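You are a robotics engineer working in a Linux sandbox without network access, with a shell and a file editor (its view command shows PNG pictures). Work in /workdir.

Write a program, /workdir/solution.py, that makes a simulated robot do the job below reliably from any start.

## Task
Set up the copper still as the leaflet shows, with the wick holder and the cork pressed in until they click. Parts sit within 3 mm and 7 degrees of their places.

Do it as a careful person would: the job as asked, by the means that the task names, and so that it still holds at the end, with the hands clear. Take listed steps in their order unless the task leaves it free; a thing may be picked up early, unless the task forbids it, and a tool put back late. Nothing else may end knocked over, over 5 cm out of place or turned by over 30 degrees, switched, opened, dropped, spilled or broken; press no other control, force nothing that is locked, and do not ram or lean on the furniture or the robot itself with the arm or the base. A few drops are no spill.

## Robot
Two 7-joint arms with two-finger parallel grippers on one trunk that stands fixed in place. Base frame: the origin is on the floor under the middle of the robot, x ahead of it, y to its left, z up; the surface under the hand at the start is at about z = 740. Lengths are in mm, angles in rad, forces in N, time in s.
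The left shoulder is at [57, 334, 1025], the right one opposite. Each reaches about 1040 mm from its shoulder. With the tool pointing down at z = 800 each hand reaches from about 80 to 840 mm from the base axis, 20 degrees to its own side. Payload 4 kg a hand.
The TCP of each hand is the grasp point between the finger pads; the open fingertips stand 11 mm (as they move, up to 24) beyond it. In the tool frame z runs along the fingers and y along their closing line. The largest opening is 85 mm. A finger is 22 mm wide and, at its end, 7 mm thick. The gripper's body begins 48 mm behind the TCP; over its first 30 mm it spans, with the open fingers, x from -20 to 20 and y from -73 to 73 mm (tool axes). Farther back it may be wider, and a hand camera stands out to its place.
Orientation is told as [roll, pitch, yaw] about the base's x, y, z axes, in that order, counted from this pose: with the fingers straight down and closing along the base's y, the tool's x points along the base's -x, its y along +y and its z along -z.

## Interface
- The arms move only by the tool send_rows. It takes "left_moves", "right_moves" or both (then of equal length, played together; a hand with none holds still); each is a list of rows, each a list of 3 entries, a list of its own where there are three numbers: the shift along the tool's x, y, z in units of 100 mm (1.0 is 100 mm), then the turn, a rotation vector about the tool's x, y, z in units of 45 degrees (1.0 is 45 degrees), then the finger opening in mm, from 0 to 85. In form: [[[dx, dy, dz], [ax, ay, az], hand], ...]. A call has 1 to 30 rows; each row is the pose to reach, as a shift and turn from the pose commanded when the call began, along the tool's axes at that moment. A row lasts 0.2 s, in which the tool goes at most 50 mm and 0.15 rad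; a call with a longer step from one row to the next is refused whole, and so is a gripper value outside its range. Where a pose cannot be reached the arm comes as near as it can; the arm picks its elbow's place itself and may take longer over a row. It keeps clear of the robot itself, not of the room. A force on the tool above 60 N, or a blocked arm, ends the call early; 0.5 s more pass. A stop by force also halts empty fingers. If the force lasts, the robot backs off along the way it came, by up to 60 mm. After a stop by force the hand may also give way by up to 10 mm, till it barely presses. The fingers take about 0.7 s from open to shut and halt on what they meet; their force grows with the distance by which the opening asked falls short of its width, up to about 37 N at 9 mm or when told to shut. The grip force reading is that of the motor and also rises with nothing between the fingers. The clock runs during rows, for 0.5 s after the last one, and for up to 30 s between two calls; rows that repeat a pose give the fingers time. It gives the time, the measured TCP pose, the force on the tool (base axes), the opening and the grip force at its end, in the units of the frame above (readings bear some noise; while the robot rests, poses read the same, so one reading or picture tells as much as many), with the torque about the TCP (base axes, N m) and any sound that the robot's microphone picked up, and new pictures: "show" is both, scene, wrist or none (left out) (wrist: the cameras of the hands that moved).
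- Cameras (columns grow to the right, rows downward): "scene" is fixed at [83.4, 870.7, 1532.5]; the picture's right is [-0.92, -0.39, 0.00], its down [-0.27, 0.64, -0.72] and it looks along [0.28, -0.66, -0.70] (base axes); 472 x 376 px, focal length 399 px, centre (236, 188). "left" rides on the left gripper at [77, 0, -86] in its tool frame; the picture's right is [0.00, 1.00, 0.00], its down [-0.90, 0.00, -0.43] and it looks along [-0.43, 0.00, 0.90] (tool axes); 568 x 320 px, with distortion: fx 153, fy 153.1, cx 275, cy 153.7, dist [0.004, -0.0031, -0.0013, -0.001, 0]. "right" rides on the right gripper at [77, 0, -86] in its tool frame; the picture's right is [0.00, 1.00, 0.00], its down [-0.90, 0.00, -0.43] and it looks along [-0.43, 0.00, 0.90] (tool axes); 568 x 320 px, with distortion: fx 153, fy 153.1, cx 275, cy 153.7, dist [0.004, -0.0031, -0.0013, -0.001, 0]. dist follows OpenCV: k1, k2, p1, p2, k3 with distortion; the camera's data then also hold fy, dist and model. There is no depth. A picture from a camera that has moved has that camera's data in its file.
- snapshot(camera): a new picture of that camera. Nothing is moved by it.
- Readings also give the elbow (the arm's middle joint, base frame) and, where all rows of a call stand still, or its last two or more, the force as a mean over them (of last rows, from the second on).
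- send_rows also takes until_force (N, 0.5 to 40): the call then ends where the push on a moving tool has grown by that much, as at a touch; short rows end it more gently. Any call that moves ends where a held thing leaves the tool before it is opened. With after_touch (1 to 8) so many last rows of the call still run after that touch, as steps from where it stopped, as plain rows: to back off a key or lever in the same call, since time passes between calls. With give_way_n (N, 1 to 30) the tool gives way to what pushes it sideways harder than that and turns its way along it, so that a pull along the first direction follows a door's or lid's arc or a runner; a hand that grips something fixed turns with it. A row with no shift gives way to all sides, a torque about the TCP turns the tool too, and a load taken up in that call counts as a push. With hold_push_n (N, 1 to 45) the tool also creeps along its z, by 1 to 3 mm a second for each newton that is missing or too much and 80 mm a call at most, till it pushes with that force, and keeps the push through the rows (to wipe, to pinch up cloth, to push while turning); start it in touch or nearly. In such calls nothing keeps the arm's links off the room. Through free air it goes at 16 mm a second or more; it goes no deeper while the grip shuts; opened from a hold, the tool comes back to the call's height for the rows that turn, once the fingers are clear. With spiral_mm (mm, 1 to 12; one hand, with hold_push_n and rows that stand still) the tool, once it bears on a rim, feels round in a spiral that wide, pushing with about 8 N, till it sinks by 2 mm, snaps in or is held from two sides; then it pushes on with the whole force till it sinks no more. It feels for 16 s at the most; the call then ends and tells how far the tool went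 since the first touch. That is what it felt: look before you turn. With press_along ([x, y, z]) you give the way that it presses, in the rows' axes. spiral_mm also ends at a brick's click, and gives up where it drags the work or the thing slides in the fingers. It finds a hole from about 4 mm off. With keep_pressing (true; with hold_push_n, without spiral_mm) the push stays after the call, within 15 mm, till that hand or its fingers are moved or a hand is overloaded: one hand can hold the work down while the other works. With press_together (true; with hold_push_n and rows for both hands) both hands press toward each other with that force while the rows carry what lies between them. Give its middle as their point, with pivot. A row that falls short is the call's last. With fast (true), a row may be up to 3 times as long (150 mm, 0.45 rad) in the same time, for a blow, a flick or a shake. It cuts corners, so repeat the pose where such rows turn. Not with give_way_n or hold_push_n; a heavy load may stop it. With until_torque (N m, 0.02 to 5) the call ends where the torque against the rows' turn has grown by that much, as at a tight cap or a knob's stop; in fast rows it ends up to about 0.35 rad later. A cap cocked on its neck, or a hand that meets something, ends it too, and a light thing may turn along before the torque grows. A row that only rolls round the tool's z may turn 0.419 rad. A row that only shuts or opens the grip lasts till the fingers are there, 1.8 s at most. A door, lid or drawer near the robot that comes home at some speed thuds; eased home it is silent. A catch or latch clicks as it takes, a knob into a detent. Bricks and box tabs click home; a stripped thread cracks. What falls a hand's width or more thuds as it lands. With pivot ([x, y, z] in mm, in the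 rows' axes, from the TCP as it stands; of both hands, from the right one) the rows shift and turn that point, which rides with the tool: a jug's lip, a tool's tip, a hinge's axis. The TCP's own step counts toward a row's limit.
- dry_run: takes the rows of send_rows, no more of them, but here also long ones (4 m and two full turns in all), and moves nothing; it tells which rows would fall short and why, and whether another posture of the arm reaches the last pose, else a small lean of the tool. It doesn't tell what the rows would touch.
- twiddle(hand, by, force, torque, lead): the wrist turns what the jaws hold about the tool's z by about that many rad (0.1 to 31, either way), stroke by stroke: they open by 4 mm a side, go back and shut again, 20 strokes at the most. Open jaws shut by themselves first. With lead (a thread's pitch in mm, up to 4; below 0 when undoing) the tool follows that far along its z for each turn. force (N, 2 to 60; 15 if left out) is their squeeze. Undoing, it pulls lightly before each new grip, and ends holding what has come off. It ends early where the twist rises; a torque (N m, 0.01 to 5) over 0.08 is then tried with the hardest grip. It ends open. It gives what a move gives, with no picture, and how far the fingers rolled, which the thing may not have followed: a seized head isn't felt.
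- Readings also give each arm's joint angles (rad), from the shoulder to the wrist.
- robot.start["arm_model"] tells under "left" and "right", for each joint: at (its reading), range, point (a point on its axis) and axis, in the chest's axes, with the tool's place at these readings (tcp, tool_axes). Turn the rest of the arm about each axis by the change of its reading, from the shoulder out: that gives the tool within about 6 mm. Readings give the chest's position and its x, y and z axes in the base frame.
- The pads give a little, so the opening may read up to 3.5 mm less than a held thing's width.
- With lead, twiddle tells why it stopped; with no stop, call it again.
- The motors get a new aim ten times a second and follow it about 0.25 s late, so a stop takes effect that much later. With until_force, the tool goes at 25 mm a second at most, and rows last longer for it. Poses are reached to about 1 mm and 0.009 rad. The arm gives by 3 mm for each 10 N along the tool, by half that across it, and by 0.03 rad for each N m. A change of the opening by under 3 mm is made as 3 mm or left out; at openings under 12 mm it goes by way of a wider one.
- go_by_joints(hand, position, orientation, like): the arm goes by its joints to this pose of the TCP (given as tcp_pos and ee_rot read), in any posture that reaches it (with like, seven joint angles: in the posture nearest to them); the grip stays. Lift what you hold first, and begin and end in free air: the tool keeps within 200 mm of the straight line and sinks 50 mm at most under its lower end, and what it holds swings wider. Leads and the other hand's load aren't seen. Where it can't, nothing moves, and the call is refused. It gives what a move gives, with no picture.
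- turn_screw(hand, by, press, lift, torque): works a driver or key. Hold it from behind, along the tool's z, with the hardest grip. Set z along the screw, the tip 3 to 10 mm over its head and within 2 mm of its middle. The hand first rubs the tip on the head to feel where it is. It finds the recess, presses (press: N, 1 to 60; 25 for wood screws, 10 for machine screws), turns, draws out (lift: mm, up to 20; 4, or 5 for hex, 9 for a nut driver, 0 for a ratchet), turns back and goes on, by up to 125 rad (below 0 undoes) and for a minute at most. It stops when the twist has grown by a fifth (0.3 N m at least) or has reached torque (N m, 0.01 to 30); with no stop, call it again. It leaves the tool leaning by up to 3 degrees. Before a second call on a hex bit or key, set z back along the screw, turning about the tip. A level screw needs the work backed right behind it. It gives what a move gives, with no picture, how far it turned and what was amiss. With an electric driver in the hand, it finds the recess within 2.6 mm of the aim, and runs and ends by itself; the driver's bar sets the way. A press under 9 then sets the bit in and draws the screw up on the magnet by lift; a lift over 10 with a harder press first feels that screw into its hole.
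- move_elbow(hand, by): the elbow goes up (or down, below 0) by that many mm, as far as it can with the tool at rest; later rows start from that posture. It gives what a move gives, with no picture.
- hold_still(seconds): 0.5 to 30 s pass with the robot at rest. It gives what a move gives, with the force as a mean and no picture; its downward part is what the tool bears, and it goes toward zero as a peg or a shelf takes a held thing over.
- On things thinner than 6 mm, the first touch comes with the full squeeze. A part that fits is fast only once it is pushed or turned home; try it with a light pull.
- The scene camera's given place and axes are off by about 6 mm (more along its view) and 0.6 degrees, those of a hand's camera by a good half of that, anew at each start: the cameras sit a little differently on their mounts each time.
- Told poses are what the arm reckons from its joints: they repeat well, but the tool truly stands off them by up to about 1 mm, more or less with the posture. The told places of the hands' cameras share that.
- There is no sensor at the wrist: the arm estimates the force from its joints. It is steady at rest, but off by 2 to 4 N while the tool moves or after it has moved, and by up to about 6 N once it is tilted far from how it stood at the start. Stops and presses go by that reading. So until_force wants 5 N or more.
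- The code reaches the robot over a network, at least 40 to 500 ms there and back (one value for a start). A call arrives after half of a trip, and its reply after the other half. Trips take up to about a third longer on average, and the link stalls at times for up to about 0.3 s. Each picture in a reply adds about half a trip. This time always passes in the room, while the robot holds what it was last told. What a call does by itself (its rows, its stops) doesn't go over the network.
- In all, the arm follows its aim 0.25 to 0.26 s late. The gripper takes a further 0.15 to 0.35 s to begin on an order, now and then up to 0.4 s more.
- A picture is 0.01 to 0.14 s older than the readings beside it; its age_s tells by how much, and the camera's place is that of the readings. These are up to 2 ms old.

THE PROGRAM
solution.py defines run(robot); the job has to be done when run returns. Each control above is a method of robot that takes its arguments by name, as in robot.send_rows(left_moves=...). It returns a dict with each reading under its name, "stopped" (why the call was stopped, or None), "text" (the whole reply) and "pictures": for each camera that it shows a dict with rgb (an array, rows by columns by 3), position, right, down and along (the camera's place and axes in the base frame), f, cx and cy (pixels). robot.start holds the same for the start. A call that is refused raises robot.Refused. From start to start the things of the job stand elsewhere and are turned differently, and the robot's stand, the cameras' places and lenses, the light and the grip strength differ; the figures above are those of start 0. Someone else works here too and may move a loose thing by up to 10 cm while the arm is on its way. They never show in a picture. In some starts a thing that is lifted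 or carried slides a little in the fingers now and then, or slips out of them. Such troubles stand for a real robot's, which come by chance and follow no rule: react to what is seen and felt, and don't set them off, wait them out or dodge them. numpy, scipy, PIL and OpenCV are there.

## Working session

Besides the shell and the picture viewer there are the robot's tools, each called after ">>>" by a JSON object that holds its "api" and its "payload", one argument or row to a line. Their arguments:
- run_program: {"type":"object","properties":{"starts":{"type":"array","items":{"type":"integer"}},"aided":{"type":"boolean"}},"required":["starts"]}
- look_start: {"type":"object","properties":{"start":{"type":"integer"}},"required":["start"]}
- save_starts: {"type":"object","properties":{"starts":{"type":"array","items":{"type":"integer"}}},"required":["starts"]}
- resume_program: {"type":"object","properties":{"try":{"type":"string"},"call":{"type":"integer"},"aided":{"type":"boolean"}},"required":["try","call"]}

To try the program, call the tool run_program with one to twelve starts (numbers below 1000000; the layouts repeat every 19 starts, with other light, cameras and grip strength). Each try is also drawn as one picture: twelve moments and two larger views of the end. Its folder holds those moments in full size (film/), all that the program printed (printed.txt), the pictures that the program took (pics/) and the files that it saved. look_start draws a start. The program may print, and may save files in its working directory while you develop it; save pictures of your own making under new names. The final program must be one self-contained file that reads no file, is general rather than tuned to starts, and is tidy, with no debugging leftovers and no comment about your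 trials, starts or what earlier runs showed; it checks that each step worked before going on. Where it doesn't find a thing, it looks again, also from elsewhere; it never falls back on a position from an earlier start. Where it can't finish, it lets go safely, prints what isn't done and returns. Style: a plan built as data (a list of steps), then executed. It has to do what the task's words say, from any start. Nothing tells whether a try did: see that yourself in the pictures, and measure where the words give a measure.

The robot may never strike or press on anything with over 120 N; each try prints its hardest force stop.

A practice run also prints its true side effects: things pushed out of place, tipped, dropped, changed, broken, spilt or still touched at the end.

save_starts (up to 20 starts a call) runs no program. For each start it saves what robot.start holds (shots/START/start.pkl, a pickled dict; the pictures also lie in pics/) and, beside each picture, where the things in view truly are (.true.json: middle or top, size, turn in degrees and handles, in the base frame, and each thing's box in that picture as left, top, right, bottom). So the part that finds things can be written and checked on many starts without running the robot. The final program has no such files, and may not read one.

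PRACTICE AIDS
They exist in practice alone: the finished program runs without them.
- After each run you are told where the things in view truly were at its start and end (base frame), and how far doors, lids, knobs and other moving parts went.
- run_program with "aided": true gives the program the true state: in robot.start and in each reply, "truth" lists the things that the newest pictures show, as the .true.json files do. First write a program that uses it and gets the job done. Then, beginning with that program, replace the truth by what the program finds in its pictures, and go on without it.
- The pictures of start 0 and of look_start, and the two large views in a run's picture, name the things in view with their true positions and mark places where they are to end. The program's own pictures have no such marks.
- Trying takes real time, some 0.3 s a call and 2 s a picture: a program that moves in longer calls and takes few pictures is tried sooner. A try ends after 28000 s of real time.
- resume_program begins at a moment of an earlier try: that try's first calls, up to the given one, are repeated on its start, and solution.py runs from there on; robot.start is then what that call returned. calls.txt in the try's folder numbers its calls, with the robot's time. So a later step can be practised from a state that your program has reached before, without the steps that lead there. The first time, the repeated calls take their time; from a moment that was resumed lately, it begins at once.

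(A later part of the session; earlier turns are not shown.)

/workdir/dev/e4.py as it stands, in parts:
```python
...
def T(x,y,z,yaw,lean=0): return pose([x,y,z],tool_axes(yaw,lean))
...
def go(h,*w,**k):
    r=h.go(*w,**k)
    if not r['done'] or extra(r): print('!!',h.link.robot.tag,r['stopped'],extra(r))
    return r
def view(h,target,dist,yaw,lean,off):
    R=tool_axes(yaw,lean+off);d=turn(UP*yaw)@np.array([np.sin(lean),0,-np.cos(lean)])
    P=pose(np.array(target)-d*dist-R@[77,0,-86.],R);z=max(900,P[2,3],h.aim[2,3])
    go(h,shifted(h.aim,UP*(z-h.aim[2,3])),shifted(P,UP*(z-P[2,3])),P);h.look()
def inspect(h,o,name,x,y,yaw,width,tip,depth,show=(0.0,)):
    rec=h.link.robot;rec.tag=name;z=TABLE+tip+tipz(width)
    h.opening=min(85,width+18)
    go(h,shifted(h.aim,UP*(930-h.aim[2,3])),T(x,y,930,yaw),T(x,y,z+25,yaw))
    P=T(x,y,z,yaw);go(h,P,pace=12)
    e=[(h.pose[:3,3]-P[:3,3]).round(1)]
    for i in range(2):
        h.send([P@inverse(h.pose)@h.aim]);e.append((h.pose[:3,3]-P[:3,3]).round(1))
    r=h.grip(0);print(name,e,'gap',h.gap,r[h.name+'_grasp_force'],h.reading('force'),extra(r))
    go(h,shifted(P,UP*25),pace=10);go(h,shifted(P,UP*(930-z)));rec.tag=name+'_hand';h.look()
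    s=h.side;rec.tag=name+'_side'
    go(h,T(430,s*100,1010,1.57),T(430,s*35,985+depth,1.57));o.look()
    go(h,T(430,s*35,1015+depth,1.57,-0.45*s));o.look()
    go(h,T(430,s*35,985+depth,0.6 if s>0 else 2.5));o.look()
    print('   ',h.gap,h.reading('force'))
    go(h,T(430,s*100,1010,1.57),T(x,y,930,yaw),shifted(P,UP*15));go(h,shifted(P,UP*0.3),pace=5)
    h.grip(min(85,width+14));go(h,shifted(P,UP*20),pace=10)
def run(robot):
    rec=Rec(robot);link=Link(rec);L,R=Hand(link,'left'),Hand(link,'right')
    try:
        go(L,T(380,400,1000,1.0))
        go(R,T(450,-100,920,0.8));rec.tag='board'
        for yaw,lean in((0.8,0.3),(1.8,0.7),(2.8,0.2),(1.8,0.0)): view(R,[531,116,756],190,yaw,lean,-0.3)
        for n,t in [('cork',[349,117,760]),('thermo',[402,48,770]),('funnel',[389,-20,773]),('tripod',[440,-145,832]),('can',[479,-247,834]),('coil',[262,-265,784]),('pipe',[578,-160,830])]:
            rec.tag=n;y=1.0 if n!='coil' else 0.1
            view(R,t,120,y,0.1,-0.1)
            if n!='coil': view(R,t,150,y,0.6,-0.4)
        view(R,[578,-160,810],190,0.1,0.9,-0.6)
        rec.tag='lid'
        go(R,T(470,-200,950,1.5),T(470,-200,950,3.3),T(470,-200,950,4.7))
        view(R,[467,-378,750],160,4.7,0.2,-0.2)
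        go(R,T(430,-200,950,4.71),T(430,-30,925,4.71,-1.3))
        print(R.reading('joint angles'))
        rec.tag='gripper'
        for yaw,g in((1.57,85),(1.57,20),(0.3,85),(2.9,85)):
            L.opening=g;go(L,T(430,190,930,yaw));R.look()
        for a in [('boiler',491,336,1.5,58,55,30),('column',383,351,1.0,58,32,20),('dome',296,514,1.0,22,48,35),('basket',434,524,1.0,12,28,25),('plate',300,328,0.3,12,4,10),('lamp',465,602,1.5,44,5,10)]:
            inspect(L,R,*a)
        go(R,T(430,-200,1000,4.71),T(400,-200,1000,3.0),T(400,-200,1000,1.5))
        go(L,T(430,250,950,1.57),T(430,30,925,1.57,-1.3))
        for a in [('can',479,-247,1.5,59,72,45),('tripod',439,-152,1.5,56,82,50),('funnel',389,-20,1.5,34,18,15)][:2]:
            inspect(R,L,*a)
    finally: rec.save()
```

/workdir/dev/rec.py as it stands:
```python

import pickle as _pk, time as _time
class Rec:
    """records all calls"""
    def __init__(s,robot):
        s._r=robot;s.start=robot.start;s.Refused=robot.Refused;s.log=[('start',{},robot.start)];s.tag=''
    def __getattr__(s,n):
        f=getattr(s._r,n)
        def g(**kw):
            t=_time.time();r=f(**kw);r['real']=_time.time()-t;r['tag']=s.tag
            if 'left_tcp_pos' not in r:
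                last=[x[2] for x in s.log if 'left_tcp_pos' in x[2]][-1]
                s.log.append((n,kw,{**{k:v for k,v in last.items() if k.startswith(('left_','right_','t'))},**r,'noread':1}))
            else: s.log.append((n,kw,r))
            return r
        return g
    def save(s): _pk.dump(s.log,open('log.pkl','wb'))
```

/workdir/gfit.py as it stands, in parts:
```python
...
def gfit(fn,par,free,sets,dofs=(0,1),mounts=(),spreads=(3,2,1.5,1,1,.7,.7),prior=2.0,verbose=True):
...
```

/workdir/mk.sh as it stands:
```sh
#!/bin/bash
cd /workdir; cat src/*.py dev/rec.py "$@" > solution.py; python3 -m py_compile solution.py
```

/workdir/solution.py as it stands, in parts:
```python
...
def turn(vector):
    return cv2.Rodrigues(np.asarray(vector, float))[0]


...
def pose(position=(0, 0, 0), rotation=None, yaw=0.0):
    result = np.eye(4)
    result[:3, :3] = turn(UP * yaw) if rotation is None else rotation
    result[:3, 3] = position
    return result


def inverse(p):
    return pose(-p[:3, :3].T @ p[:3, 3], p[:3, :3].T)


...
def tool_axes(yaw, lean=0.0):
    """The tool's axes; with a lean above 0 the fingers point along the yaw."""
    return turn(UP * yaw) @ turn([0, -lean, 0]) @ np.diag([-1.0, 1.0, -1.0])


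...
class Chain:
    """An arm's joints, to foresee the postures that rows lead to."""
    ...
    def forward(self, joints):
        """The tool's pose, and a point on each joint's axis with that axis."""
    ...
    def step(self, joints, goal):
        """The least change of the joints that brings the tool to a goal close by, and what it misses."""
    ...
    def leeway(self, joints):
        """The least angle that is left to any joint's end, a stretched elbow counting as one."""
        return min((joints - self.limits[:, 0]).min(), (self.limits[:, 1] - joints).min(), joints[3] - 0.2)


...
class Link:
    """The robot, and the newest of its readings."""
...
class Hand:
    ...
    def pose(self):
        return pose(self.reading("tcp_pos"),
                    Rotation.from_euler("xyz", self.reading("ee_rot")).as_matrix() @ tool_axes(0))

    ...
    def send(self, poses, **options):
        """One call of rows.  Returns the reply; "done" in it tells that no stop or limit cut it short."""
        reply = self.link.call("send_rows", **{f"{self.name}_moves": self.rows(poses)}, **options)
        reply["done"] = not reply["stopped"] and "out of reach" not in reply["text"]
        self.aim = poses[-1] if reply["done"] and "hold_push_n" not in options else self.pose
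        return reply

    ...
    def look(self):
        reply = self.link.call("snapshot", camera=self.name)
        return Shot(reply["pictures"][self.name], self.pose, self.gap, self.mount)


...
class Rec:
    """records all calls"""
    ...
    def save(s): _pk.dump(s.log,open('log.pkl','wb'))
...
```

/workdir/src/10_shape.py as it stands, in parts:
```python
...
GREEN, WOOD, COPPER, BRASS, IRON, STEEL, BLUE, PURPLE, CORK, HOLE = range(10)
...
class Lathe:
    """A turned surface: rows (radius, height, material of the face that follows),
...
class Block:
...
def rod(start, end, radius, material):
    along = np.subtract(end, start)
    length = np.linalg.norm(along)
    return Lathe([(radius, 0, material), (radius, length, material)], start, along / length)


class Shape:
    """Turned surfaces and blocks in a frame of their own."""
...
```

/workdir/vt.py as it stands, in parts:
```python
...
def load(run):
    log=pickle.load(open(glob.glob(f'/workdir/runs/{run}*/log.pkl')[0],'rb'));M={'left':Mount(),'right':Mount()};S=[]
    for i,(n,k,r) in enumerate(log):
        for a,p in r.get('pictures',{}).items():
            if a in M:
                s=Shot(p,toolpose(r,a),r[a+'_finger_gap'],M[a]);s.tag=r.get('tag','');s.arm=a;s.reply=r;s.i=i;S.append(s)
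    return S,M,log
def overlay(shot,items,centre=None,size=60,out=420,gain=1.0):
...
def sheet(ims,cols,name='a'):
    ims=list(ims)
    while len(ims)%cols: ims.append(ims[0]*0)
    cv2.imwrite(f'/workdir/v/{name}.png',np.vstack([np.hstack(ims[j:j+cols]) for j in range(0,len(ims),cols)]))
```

View /workdir/v/a.png

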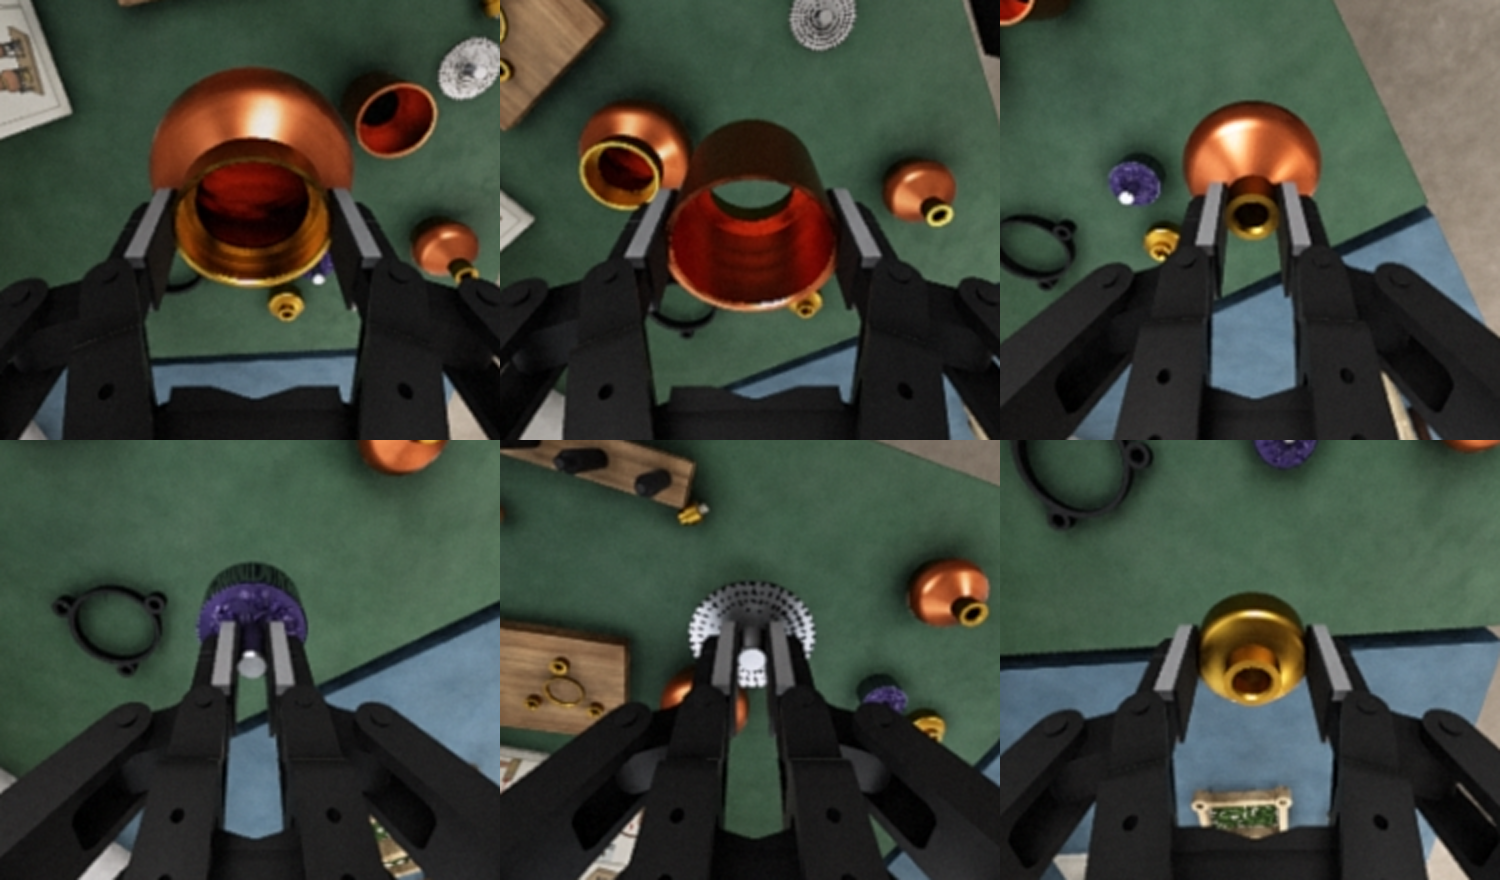

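```bash
cd /workdir
python3 - <<'E'
s=open('dev/e4.py').read()
s=s.replace("""    for i in range(2):
        h.send([P@inverse(h.pose)@h.aim]);e.append((h.pose[:3,3]-P[:3,3]).round(1))
""","")
s=s.replace("T(430,s*100,1010,1.57)","T(430,s*100,1010,s*1.57)").replace("985+depth,1.57","985+depth,s*1.57").replace("1015+depth,1.57,-0.45*s","1015+depth,s*1.57,-0.45")
s=s.replace("    go(h,T(430,s*35,985+depth,0.6 if s>0 else 2.5));o.look()\n","")
s=s.replace("z+25,yaw))","z+25,yaw));h.look()")
s=s[:s.index("def run(robot)")]+'''def run(robot):
    rec=Rec(robot);link=Link(rec);L,R=Hand(link,'left'),Hand(link,'right')
    try:
        go(L,T(380,400,1000,1.0))
        go(R,T(450,-100,920,-0.8));rec.tag='board'
        for yaw,lean in((-0.8,0.3),(-1.8,0.7),(-3.0,0.2),(-1.8,0.0)): view(R,[531,116,756],190,yaw,lean,-0.3)
        for n,t in [('cork',[349,117,760]),('thermo',[402,48,770]),('funnel',[389,-20,773]),('tripod',[440,-145,832]),('can',[479,-247,834]),('coil',[262,-265,784]),('pipe',[578,-160,830])]:
            rec.tag=n;y=-1.0 if n!='coil' else 0.0
            view(R,t,120 if n!='coil' else 170,y,0.1,-0.1)
            if n!='coil': view(R,t,160,y,0.6,-0.5)
        view(R,[578,-160,810],200,-0.1,0.9,-0.6)
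        rec.tag='lid'
        view(R,[467,-378,750],180,-1.57,0.3,-0.3)
        go(R,T(430,-200,950,-1.57),T(430,-30,925,-1.57,-1.2))
        rec.tag='gripper'
        for yaw,g in((1.57,85),(1.57,20),(0.1,85)):
            L.opening=g;go(L,T(430,190,930,yaw));R.look()
        for a in [('boiler',491,336,1.5,58,55,30),('column',383,351,1.0,58,32,20),('dome',296,514,1.0,21,48,35),('basket',434,524,1.0,12,28,25),('lamp',465,602,1.5,44,5,10),('ring',627,577,2.62,7,2,0)]:
            inspect(L,R,*a)
        go(R,T(430,-200,1000,-1.57))
        go(L,T(430,250,950,1.57),T(430,30,925,1.57,-1.2))
        rec.tag='gripper';R.opening=40;go(R,T(430,-190,930,-0.1));L.look()
        go(L,T(430,250,950,1.57))
        go(L,T(430,30,925,1.57,-1.2))
        for a in [('can',479,-247,-1.5,59,72,45),('tripod',439,-152,-1.7,56,82,50)]:
            inspect(R,L,*a)
    finally: rec.save()
'''
open('dev/e4.py','w').write(s)
E
cat > fake.py <<'E'
import pickle,numpy as np
G={}
def make(start,file='solution.py'):
    import types,sys
    m=types.ModuleType('sol');sys.modules['sol']=m;exec(compile(open(file).read(),file,'exec'),m.__dict__)
    s=pickle.load(open(f'/workdir/shots/{start}/start.pkl','rb'))
    class Fake:
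        class Refused(Exception): pass
        def __init__(f):
            f.start=s;f.r=dict(s);f.ch={n:m.Chain(s['arm_model'][n],np.array(s['chest position'])) for n in('left','right')};f.q={n:f.ch[n].rest.copy() for n in f.ch};f.aim={n:f.ch[n].tool for n in f.ch}
        def send_rows(f,**k):
            for n in f.ch:
                if n+'_moves' not in k: continue
                A=f.aim[n];lw=9;ey=0
                for d,a,g in k[n+'_moves']:
                    P=A@m.pose(np.array(d)*100,m.turn(np.array(a)*np.pi/4));f.q[n],miss=f.ch[n].step(f.q[n],P);lw=min(lw,f.ch[n].leeway(f.q[n])-miss/10);ey=min(ey,f.ch[n].forward(f.q[n])[1][3,1])
                if lw<0.08 or ey<-395: print('LEEWAY',n,round(lw,2),round(ey),P[:3,3].round(),f.q[n].round(2))
                f.aim[n]=P;f.r=dict(f.r);f.r.update({n+'_tcp_pos':P[:3,3].tolist(),n+'_ee_rot':m.Rotation.from_matrix(P[:3,:3]@m.tool_axes(0)).as_euler('xyz').tolist(),n+'_finger_gap':g,n+'_joint angles':f.q[n].tolist()})
            return dict(f.r)
        def snapshot(f,camera): return {'pictures':s['pictures'],'text':''}
    return m,Fake()
if __name__=='__main__':
    import os,sys
    m,f=make(int(sys.argv[1]));os.chdir('/tmp');m.run(f)
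E
./mk.sh dev/e4.py; python3 fake.py 0 | grep LEE
```

```text
LEEWAY right -13.93 -129 [535. 134. 852.] [ 0.91  1.54 -0.28 -0.29  0.51  2.21  0.62]
LEEWAY right -199.44 -327 [501. 112. 849.] [ 38.97  14.17  68.03  11.36 -99.18 -29.51  37.71]
LEEWAY right -96.36 0 [520.  69. 841.] [ 38.88  14.22  67.99  11.07 -99.41 -29.41  39.17]
LEEWAY right -96.33 0 [384.  63. 793.] [ 39.1   14.42  68.19  10.93 -99.27 -29.21  39.87]
LEEWAY right -96.19 0 [346. 122. 814.] [ 39.21  14.38  68.26  11.1  -99.24 -29.23  39.64]
LEEWAY right -96.17 0 [437.  -6. 803.] [ 38.94  14.41  68.2   10.89 -99.22 -29.19  40.09]
LEEWAY right -96.14 0 [399.  53. 824.] [ 39.07  14.39  68.28  11.   -99.19 -29.19  39.88]
LEEWAY right -96.09 0 [424. -74. 806.] [ 38.87  14.44  68.23  10.7  -99.12 -29.12  40.36]
LEEWAY right -96.03 0 [386. -15. 827.] [ 39.02  14.45  68.34  10.78 -99.09 -29.1   40.14]
LEEWAY right -95.97 -16 [ 475. -199.  865.] [ 38.58  14.29  68.24  10.73 -98.94 -29.13  40.75]
LEEWAY right -95.84 -16 [ 437. -140.  886.] [ 38.75  14.31  68.37  10.7  -98.86 -29.1   40.63]
LEEWAY right -95.89 -85 [ 514. -302.  867.] [ 38.35  14.25  68.17  10.8  -98.95 -29.21  40.93]
LEEWAY right -95.84 -85 [ 476. -242.  888.] [ 38.53  14.27  68.31  10.69 -98.85 -29.18  40.87]
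LEEWAY right -95.8 -25 [ 321. -265.  867.] [ 38.7   14.1   68.18  10.22 -98.46 -29.44  42.3 ]
LEEWAY right -96.11 -73 [ 613. -215.  863.] [ 38.39  14.19  68.11  11.22 -99.16 -29.31  40.43]
LEEWAY right -96.08 -73 [ 575. -156.  884.] [ 38.56  14.21  68.21  11.12 -99.1  -29.29  40.36]
LEEWAY right -96.1 -17 [ 520. -154.  875.] [ 38.71  14.35  68.32  10.65 -99.15 -29.28  41.43]
LEEWAY right -96.05 -157 [ 466. -402.  836.] [ 38.16  14.31  68.14  10.62 -98.9  -29.23  40.72]
LEEWAY right -96.48 -124 [430. -30. 925.] [ 38.57  14.11  67.51  10.41 -99.54 -28.77  40.21]
LEEWAY right -96.36 -38 [ 430. -200. 1000.] [ 38.5   14.08  68.52  10.82 -98.62 -28.91  40.42]
LEEWAY right -95.62 -26 [ 430. -190.  930.] [ 38.7   14.09  68.23  10.69 -98.67 -29.21  41.73]
LEEWAY right -95.88 -51 [ 478. -247.  856.] [ 38.47  14.32  68.25  10.69 -98.94 -29.12  40.39]
LEEWAY right -95.94 -46 [ 478. -247.  831.] [ 38.48  14.37  68.22  10.66 -98.99 -29.14  40.37]
LEEWAY right -95.94 -46 [ 478. -247.  831.] [ 38.48  14.37  68.22  10.66 -98.99 -29.14  40.37]
LEEWAY right -95.93 -46 [ 478. -247.  856.] [ 38.47  14.32  68.25  10.69 -98.93 -29.12  40.39]
LEEWAY right -95.81 -51 [ 479. -247.  930.] [ 38.44  14.17  68.32  10.79 -98.81 -29.08  40.42]
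LEEWAY right -95.92 -30 [ 430.  -35. 1030.] [ 38.77  14.02  68.49  11.16 -98.98 -28.89  39.66]
LEEWAY right -96.07 0 [ 430.  -35. 1060.] [ 38.7   13.9   68.32  10.92 -99.12 -28.83  39.73]
LEEWAY right -95.99 -60 [ 478. -247.  846.] [ 38.45  14.37  68.28  10.68 -98.98 -29.08  40.38]
LEEWAY right -95.96 -56 [ 478. -247.  832.] [ 38.46  14.4   68.26  10.67 -99.01 -29.09  40.37]
LEEWAY right -95.96 -56 [ 478. -247.  832.] [ 38.46  14.4   68.26  10.67 -99.01 -29.09  40.37]
LEEWAY right -95.95 -56 [ 478. -247.  851.] [ 38.45  14.36  68.29  10.69 -98.97 -29.07  40.38]
LEEWAY right -95.9 -61 [ 439. -152.  867.] [ 38.63  14.38  68.41  10.68 -98.95 -28.96  39.99]
LEEWAY right -95.97 -8 [ 439. -152.  842.] [ 38.64  14.43  68.38  10.65 -99.01 -28.97  39.96]
LEEWAY right -95.97 -8 [ 439. -152.  842.] [ 38.64  14.43  68.38  10.65 -99.01 -28.97  39.96]
LEEWAY right -95.95 -7 [ 439. -152.  867.] [ 38.63  14.38  68.41  10.68 -98.95 -28.96  39.99]
LEEWAY right -95.83 -6 [ 439. -152.  930.] [ 38.6   14.24  68.47  10.77 -98.83 -28.92  40.05]
LEEWAY right -95.96 0 [ 430.  -35. 1035.] [ 38.74  14.02  68.53  11.17 -99.01 -28.85  39.66]
LEEWAY right -96.1 0 [ 430.  -35. 1065.] [ 38.69  13.91  68.35  10.93 -99.15 -28.8   39.71]
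LEEWAY right -96.03 -18 [ 439. -152.  857.] [ 38.59  14.43  68.45  10.67 -99.   -28.9   39.98]
LEEWAY right -95.99 -19 [ 439. -152.  842.] [ 38.6   14.46  68.44  10.65 -99.04 -28.91  39.96]
LEEWAY right -95.99 -19 [ 439. -152.  842.] [ 38.6   14.46  68.44  10.65 -99.04 -28.91  39.96]
LEEWAY right -95.97 -19 [ 439. -152.  862.] [ 38.59  14.42  68.46  10.67 -98.99 -28.9   39.99]
```

```bash
cd /workdir; sed -i 's/((-0.8,0.3),(-1.8,0.7),(-3.0,0.2),(-1.8,0.0)): view(R,\[531,116,756\]/((-0.3,0.3),(0.0,0.7),(-1.5,0.2),(-3.0,0.0),(-4.0,0.5)): view(R,[531,70,756]/' dev/e4.py; sed -i "s/rec.tag=n;y=-1.0 if n!='coil' else 0.0/rec.tag=n;y=-1.0 if n!='coil' else 0.0\n            if n=='cork': go(R,T(450,-50,920,-2.5),T(450,-50,920,-1.0))/" dev/e4.py; ./mk.sh dev/e4.py; python3 fake.py 0 | grep LEE | head -8
```

```text
LEEWAY right 0.26 -422 [430. -30. 925.] [-0.29  0.8  -0.45  2.11 -1.38  0.91  2.79]
LEEWAY right 0.42 -404 [ 430. -200. 1000.] [ 0.29  0.25 -0.06  1.73  0.01  1.17  1.22]
```

```bash
cd /workdir; python3 - <<'E'
s=open('dev/e4.py').read()
s=s.replace("s*100,","s*100+dy,").replace("s*35,","s*35+dy,").replace("s=h.side;","s=h.side;dy=110*(s>0);")
s=s.replace("go(R,T(430,-200,950,-1.57),T(430,-30,925,-1.57,-1.2))","go(R,T(430,-50,950,-1.57),T(430,80,925,-1.57,-1.2))").replace("T(430,190,930,yaw)","T(430,300,930,yaw)").replace("go(R,T(430,-200,1000,-1.57))","go(R,T(430,-100,1000,-1.57))")
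s=s.replace("go(L,T(430,250,950,1.57),T(430,30,925,1.57,-1.2))\n        rec.tag='gripper';R.opening=40;go(R,T(430,-190,930,-0.1));L.look()\n        go(L,T(430,250,950,1.57))\n        go(L,T(430,30,925,1.57,-1.2))","rec.tag='gripper';R.opening=40;go(R,T(430,-190,930,-0.1))\n        go(L,T(430,250,950,1.57),T(430,30,925,1.57,-1.2));L.look()")
open('dev/e4.py','w').write(s)
E
./mk.sh dev/e4.py; python3 fake.py 0 | grep LEE | head -8
```

```text
LEEWAY right 0.16 -439 [430.  80. 925.] [-0.29  1.02 -0.94  2.04 -1.57  0.4   2.88]
LEEWAY right 0.5 -425 [ 430. -100. 1000.] [ 0.46  0.35 -0.12  1.59  0.04  1.21  0.98]
```

>>> {"api": "run_program", "payload": {
  "starts": [0]
}}

```text
start 0: the program ran to its end; ended at 252 s after 175 calls; force stops 0; side effects: none; picture: runs/007_start0/film.png
truly, at the start (base frame, mm): still board middle [531.0, 116.0, 756.0], turned 97.0 degrees; spirit lamp middle [465.0, 602.0, 753.0], turned 108.0 degrees; iron leg middle [274.0, 250.0, 786.0], turned -90.0 degrees; iron leg middle [275.0, 203.0, 786.0], turned -90.0 degrees; iron leg middle [275.0, 156.0, 786.0], turned -90.0 degrees; trivet ring middle [605.0, 539.0, 746.0], turned -30.0 degrees; copper boiler middle [491.0, 336.0, 774.0], turned 95.0 degrees; sieve plate middle [300.0, 328.0, 748.0], turned 86.0 degrees; copper column middle [383.0, 351.0, 768.0], turned 27.0 degrees; lavender basket middle [434.0, 524.0, 763.0], turned 78.0 degrees; onion dome middle [296.0, 514.0, 770.0], turned -18.0 degrees; blue flask middle [217.0, 224.0, 765.0], turned -180.0 degrees; small funnel middle [389.0, -20.0, 756.0], turned 124.0 degrees; cooler tripod middle [440.0, -145.0, 786.0], turned -7.0 degrees; cooler can middle [479.0, -247.0, 787.0], turned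 -6.0 degrees; cooling coil middle [262.0, -265.0, 761.0], turned 99.0 degrees
truly, at the end (base frame, mm): still board middle [531.0, 116.0, 756.0], turned 97.0 degrees; spirit lamp middle [467.0, 602.0, 753.0], turned 109.0 degrees; trivet ring middle [612.0, 546.0, 746.0], turned -31.0 degrees; copper boiler middle [492.0, 337.0, 774.0], turned 96.0 degrees; sieve plate middle [300.0, 328.0, 748.0], turned 86.0 degrees; copper column middle [384.0, 350.0, 768.0], turned 26.0 degrees; lavender basket middle [436.0, 523.0, 763.0], turned 79.0 degrees; onion dome middle [297.0, 513.0, 770.0], turned -18.0 degrees; blue flask middle [217.0, 224.0, 765.0], turned -180.0 degrees; small funnel middle [389.0, -20.0, 756.0], turned 124.0 degrees; cooler tripod middle [440.0, -145.0, 786.0], turned -6.0 degrees; cooler can middle [478.0, -247.0, 787.0], turned -6.0 degrees; cooling coil middle [262.0, -265.0, 761.0], turned 99.0 degrees; cooler lid middle [467.0, -382.0, 750.0], turned 15.0 degrees; swan neck pipe middle [580.0, -161.0, 790.0], turned -84.0 degrees; thermometer middle [399.0, 45.0, 756.0], turned -170.0 degrees
 -0.4 -3.3]
!! lamp_side None ['the right upper arm leant on something, up to 15 N', 'stops so far: 1']
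!! lamp_side None ['the right upper arm leant on something, up to 12 N', 'stops so far: 1']
!! lamp_side None ['the right upper arm leant on something, up to 12 N', 'stops so far: 1']
!! ring None ['the right upper arm leant on something, up to 14 N', 'stops so far: 1']
!! ring None ['the right upper arm leant on something, up to 12 N', 'stops so far: 1']
ring [array([ 2.4, -0.3,  8.1])] gap 0.0 26.9 [-2.4 -5.2  8.8] ['the right upper arm leant on something, up to 13 N', 'stops so far: 1']
!! ring stopped in row 3 (left hand): the held thing left the tool; the commanded pose is now the measured one ['the right upper arm leant on something, up to 14 N', 'stops so far: 1', 'stopped in row 3 (left hand): the held thing left the tool; the commanded pose is now the measured one']
!! ring None ['the right upper arm leant on something, up to 14 N', 'stops so far: 1']
!! ring_side None ['the right upper arm leant on something, up to 10 N', 'stops so far: 1']
!! ring_side None ['the right upper arm leant on something, up to 14 N', 'stops so far: 1']
    0.0 [-0.4 -1.7 -2.9]
!! ring_side None ['the right upper arm leant on something, up to 11 N', 'stops so far: 1']
!! ring_side None ['the right upper arm leant on something, up to 10 N', 'stops so far: 1']
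!! ring_side None ['the right upper arm leant on something, up to 11 N', 'stops so far: 1']
!! ring_side None ['the right upper arm leant on something, up to 11 N', 'stops so far: 1']
!! gripper None ['stops so far: 1']
!! gripper None ['stops so far: 1']
!! can None ['stops so far: 1']
!! can None ['stops so far: 1']
can [array([-0.6,  0. , -0.7])] gap 57.6 37.3 [-0.7 -1.1  0.8] ['stops so far: 1']
!! can None ['stops so far: 1']
!! can None ['stops so far: 1']
!! can_side None ['stops so far: 1']
!! can_side None ['stops so far: 1']
    57.6 [ 0.2 -1.  -2.5]
!! can_side None ['stops so far: 1']
!! can_side None ['stops so far: 1']
!! can_side None ['stops so far: 1']
!! tripod None ['stops so far: 1']
!! tripod None ['stops so far: 1']
tripod [array([-0.1, -0.1, -0.8])] gap 56.0 36.9 [-1.7 -2.1  1.2] ['stops so far: 1']
!! tripod None ['stops so far: 1']
!! tripod None ['stops so far: 1']
!! tripod_side None ['stops so far: 1']
!! tripod_side None ['stops so far: 1']
    56.0 [ 1.1 -1.7 -1.7]
!! tripod_side None ['stops so far: 1']
!! tripod_side None ['stops so far: 1']
!! tripod_side None ['stops so far: 1']
```

```bash
cd /workdir; python3 - <<'E'
from vt import *
S,M,log=load('007')
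print([(k,s.tag,s.arm[0]) for k,s in enumerate(S)])
ims=[cv2.resize(s.rgb[:200,175:375,::-1],None,fx=1.8,fy=1.8,interpolation=cv2.INTER_CUBIC) for s in S if s.tag.endswith('_side') and 'ring' not in s.tag]
sheet([(255*(i/255.)**.7).astype('u1') for i in ims],5)
sheet([(255*(s.rgb[...,::-1]/255.)**.6).astype('u1') for s in S if s.tag=='gripper'],2,'b')
E
```

```text
[(0, '', 'r'), (1, '', 'l'), (2, 'board', 'r'), (3, 'board', 'r'), (4, 'board', 'r'), (5, 'board', 'r'), (6, 'board', 'r'), (7, 'cork', 'r'), (8, 'cork', 'r'), (9, 'thermo', 'r'), (10, 'thermo', 'r'), (11, 'funnel', 'r'), (12, 'funnel', 'r'), (13, 'tripod', 'r'), (14, 'tripod', 'r'), (15, 'can', 'r'), (16, 'can', 'r'), (17, 'coil', 'r'), (18, 'pipe', 'r'), (19, 'pipe', 'r'), (20, 'pipe', 'r'), (21, 'lid', 'r'), (22, 'gripper', 'r'), (23, 'gripper', 'r'), (24, 'gripper', 'r'), (25, 'boiler', 'l'), (26, 'boiler_hand', 'l'), (27, 'boiler_side', 'r'), (28, 'boiler_side', 'r'), (29, 'column', 'l'), (30, 'column_hand', 'l'), (31, 'column_side', 'r'), (32, 'column_side', 'r'), (33, 'dome', 'l'), (34, 'dome_hand', 'l'), (35, 'dome_side', 'r'), (36, 'dome_side', 'r'), (37, 'basket', 'l'), (38, 'basket_hand', 'l'), (39, 'basket_side', 'r'), (40, 'basket_side', 'r'), (41, 'lamp', 'l'), (42, 'lamp_hand', 'l'), (43, 'lamp_side', 'r'), (44, 'lamp_side', 'r'), (45, 'ring', 'l'), (46, 'ring_hand', 'l'), (47, 'ring_side', 'r'), (48, 'ring_side', 'r'), (49, 'gripper', 'l'), (50, 'can', 'r'), (51, 'can_hand', 'r'), (52, 'can_side', 'l'), (53, 'can_side', 'l'), (54, 'tripod', 'r'), (55, 'tripod_hand', 'r'), (56, 'tripod_side', 'l'), (57, 'tripod_side', 'l')]
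```

View /workdir/v/a.png

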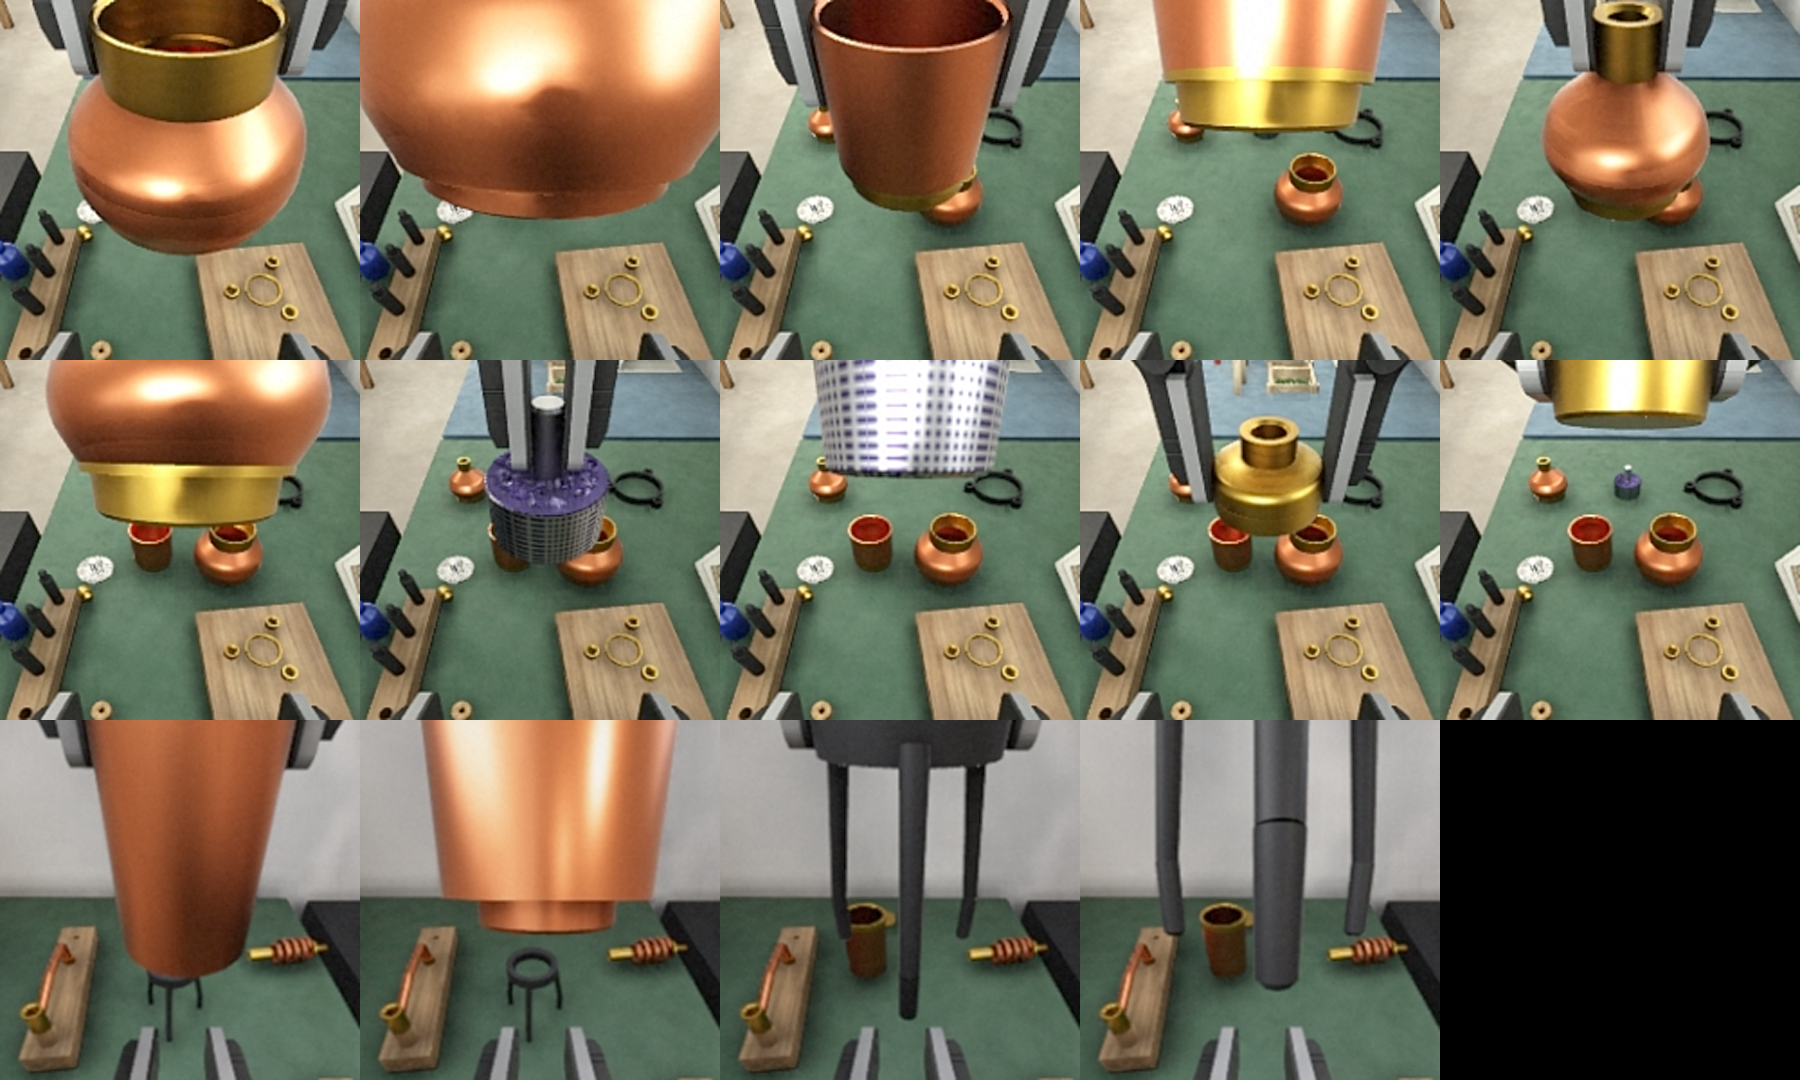

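View /workdir/v/b.png

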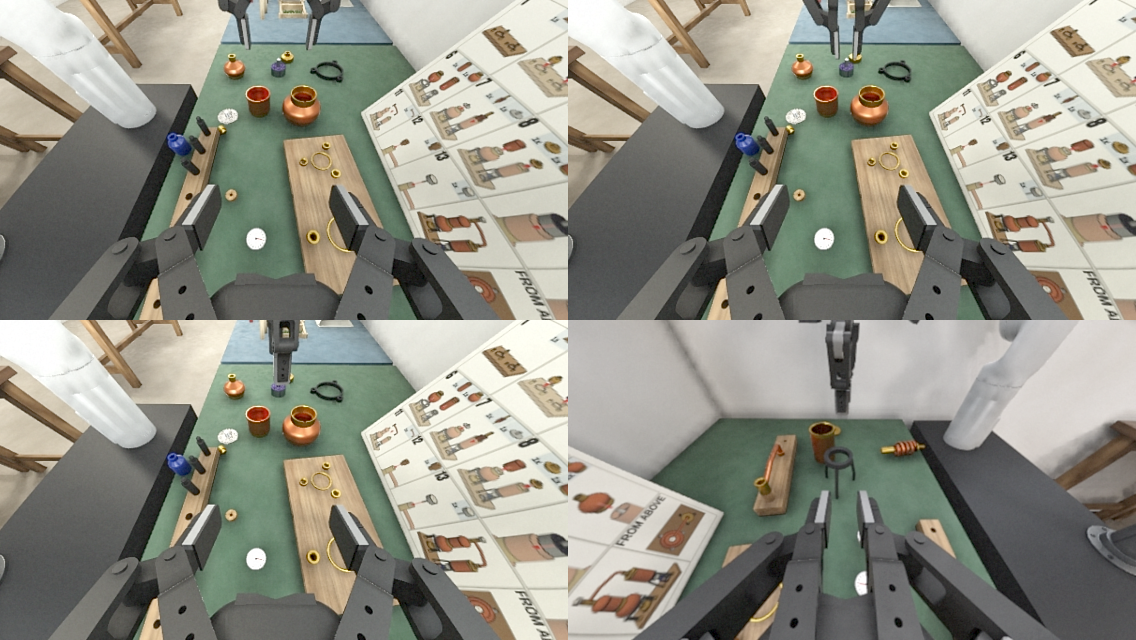

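```bash
cd /workdir
cat > t2.py <<'E'
from gfit import *
S,M,log=load('007')
def board():
    P=[Block((-135,-70,0),(135,70,17.5),WOOD)];h=18;hr=21.5
    for x,R,hh,r,i,c,o,w in ((-62,52,32,9,5,6.5,25.7,23.4),(72,38,26,8.2,4.8,6,20.8,18.4)):
        P.append(Lathe([(o,h,BRASS),(o,hr,BRASS),(w,hr,BRASS),(w,h,BRASS)],(x,0,0)))
        for a in np.radians([90,210,330]):
            P.append(Lathe([(r,h,BRASS),(r,hh,BRASS),(c,hh,BRASS),(i,hh-(c-i),HOLE),(i,h,HOLE)],(x+R*np.cos(a),R*np.sin(a),0)))
    return Shape(*P)
if __name__=='__main__':
    st=[[pose([531,116,740],yaw=np.radians(97)),S[2:7],(0,1,2,5)]]
    gfit(board,{},[],st,mounts=[M['right']],spreads=(5,4,3,2,2,1.5,1.5,1,1,1,.7,.7,.7))
    pickle.dump(M['right'].fix,open('fixR0.pkl','wb'))
    d=Shape(rod((0,0,0),(0,0,1),1,0));ims=[]
    for k,c,sz in [(7,[349,115,750],50),(8,[349,115,750],50),(9,[399,45,760],60),(10,[399,45,760],60),(11,[389,-20,760],60),(12,[389,-20,760],60),(14,[440,-150,800],100),(16,[479,-247,810],100),(17,[262,-265,761],140),(18,[580,-161,810],200),(20,[580,-161,790],180),(21,[467,-382,750],80)]:
        ims.append(overlay(S[k],[],c,sz,400))
    sheet(ims,4)
E
python3 t2.py
```

```text
 rms 0.28
   [531.51 117.78 740.48] [97.32  0.  ]
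   mount [-0.23 -3.43  1.4 ] [-0.08  0.12 -0.28]
```

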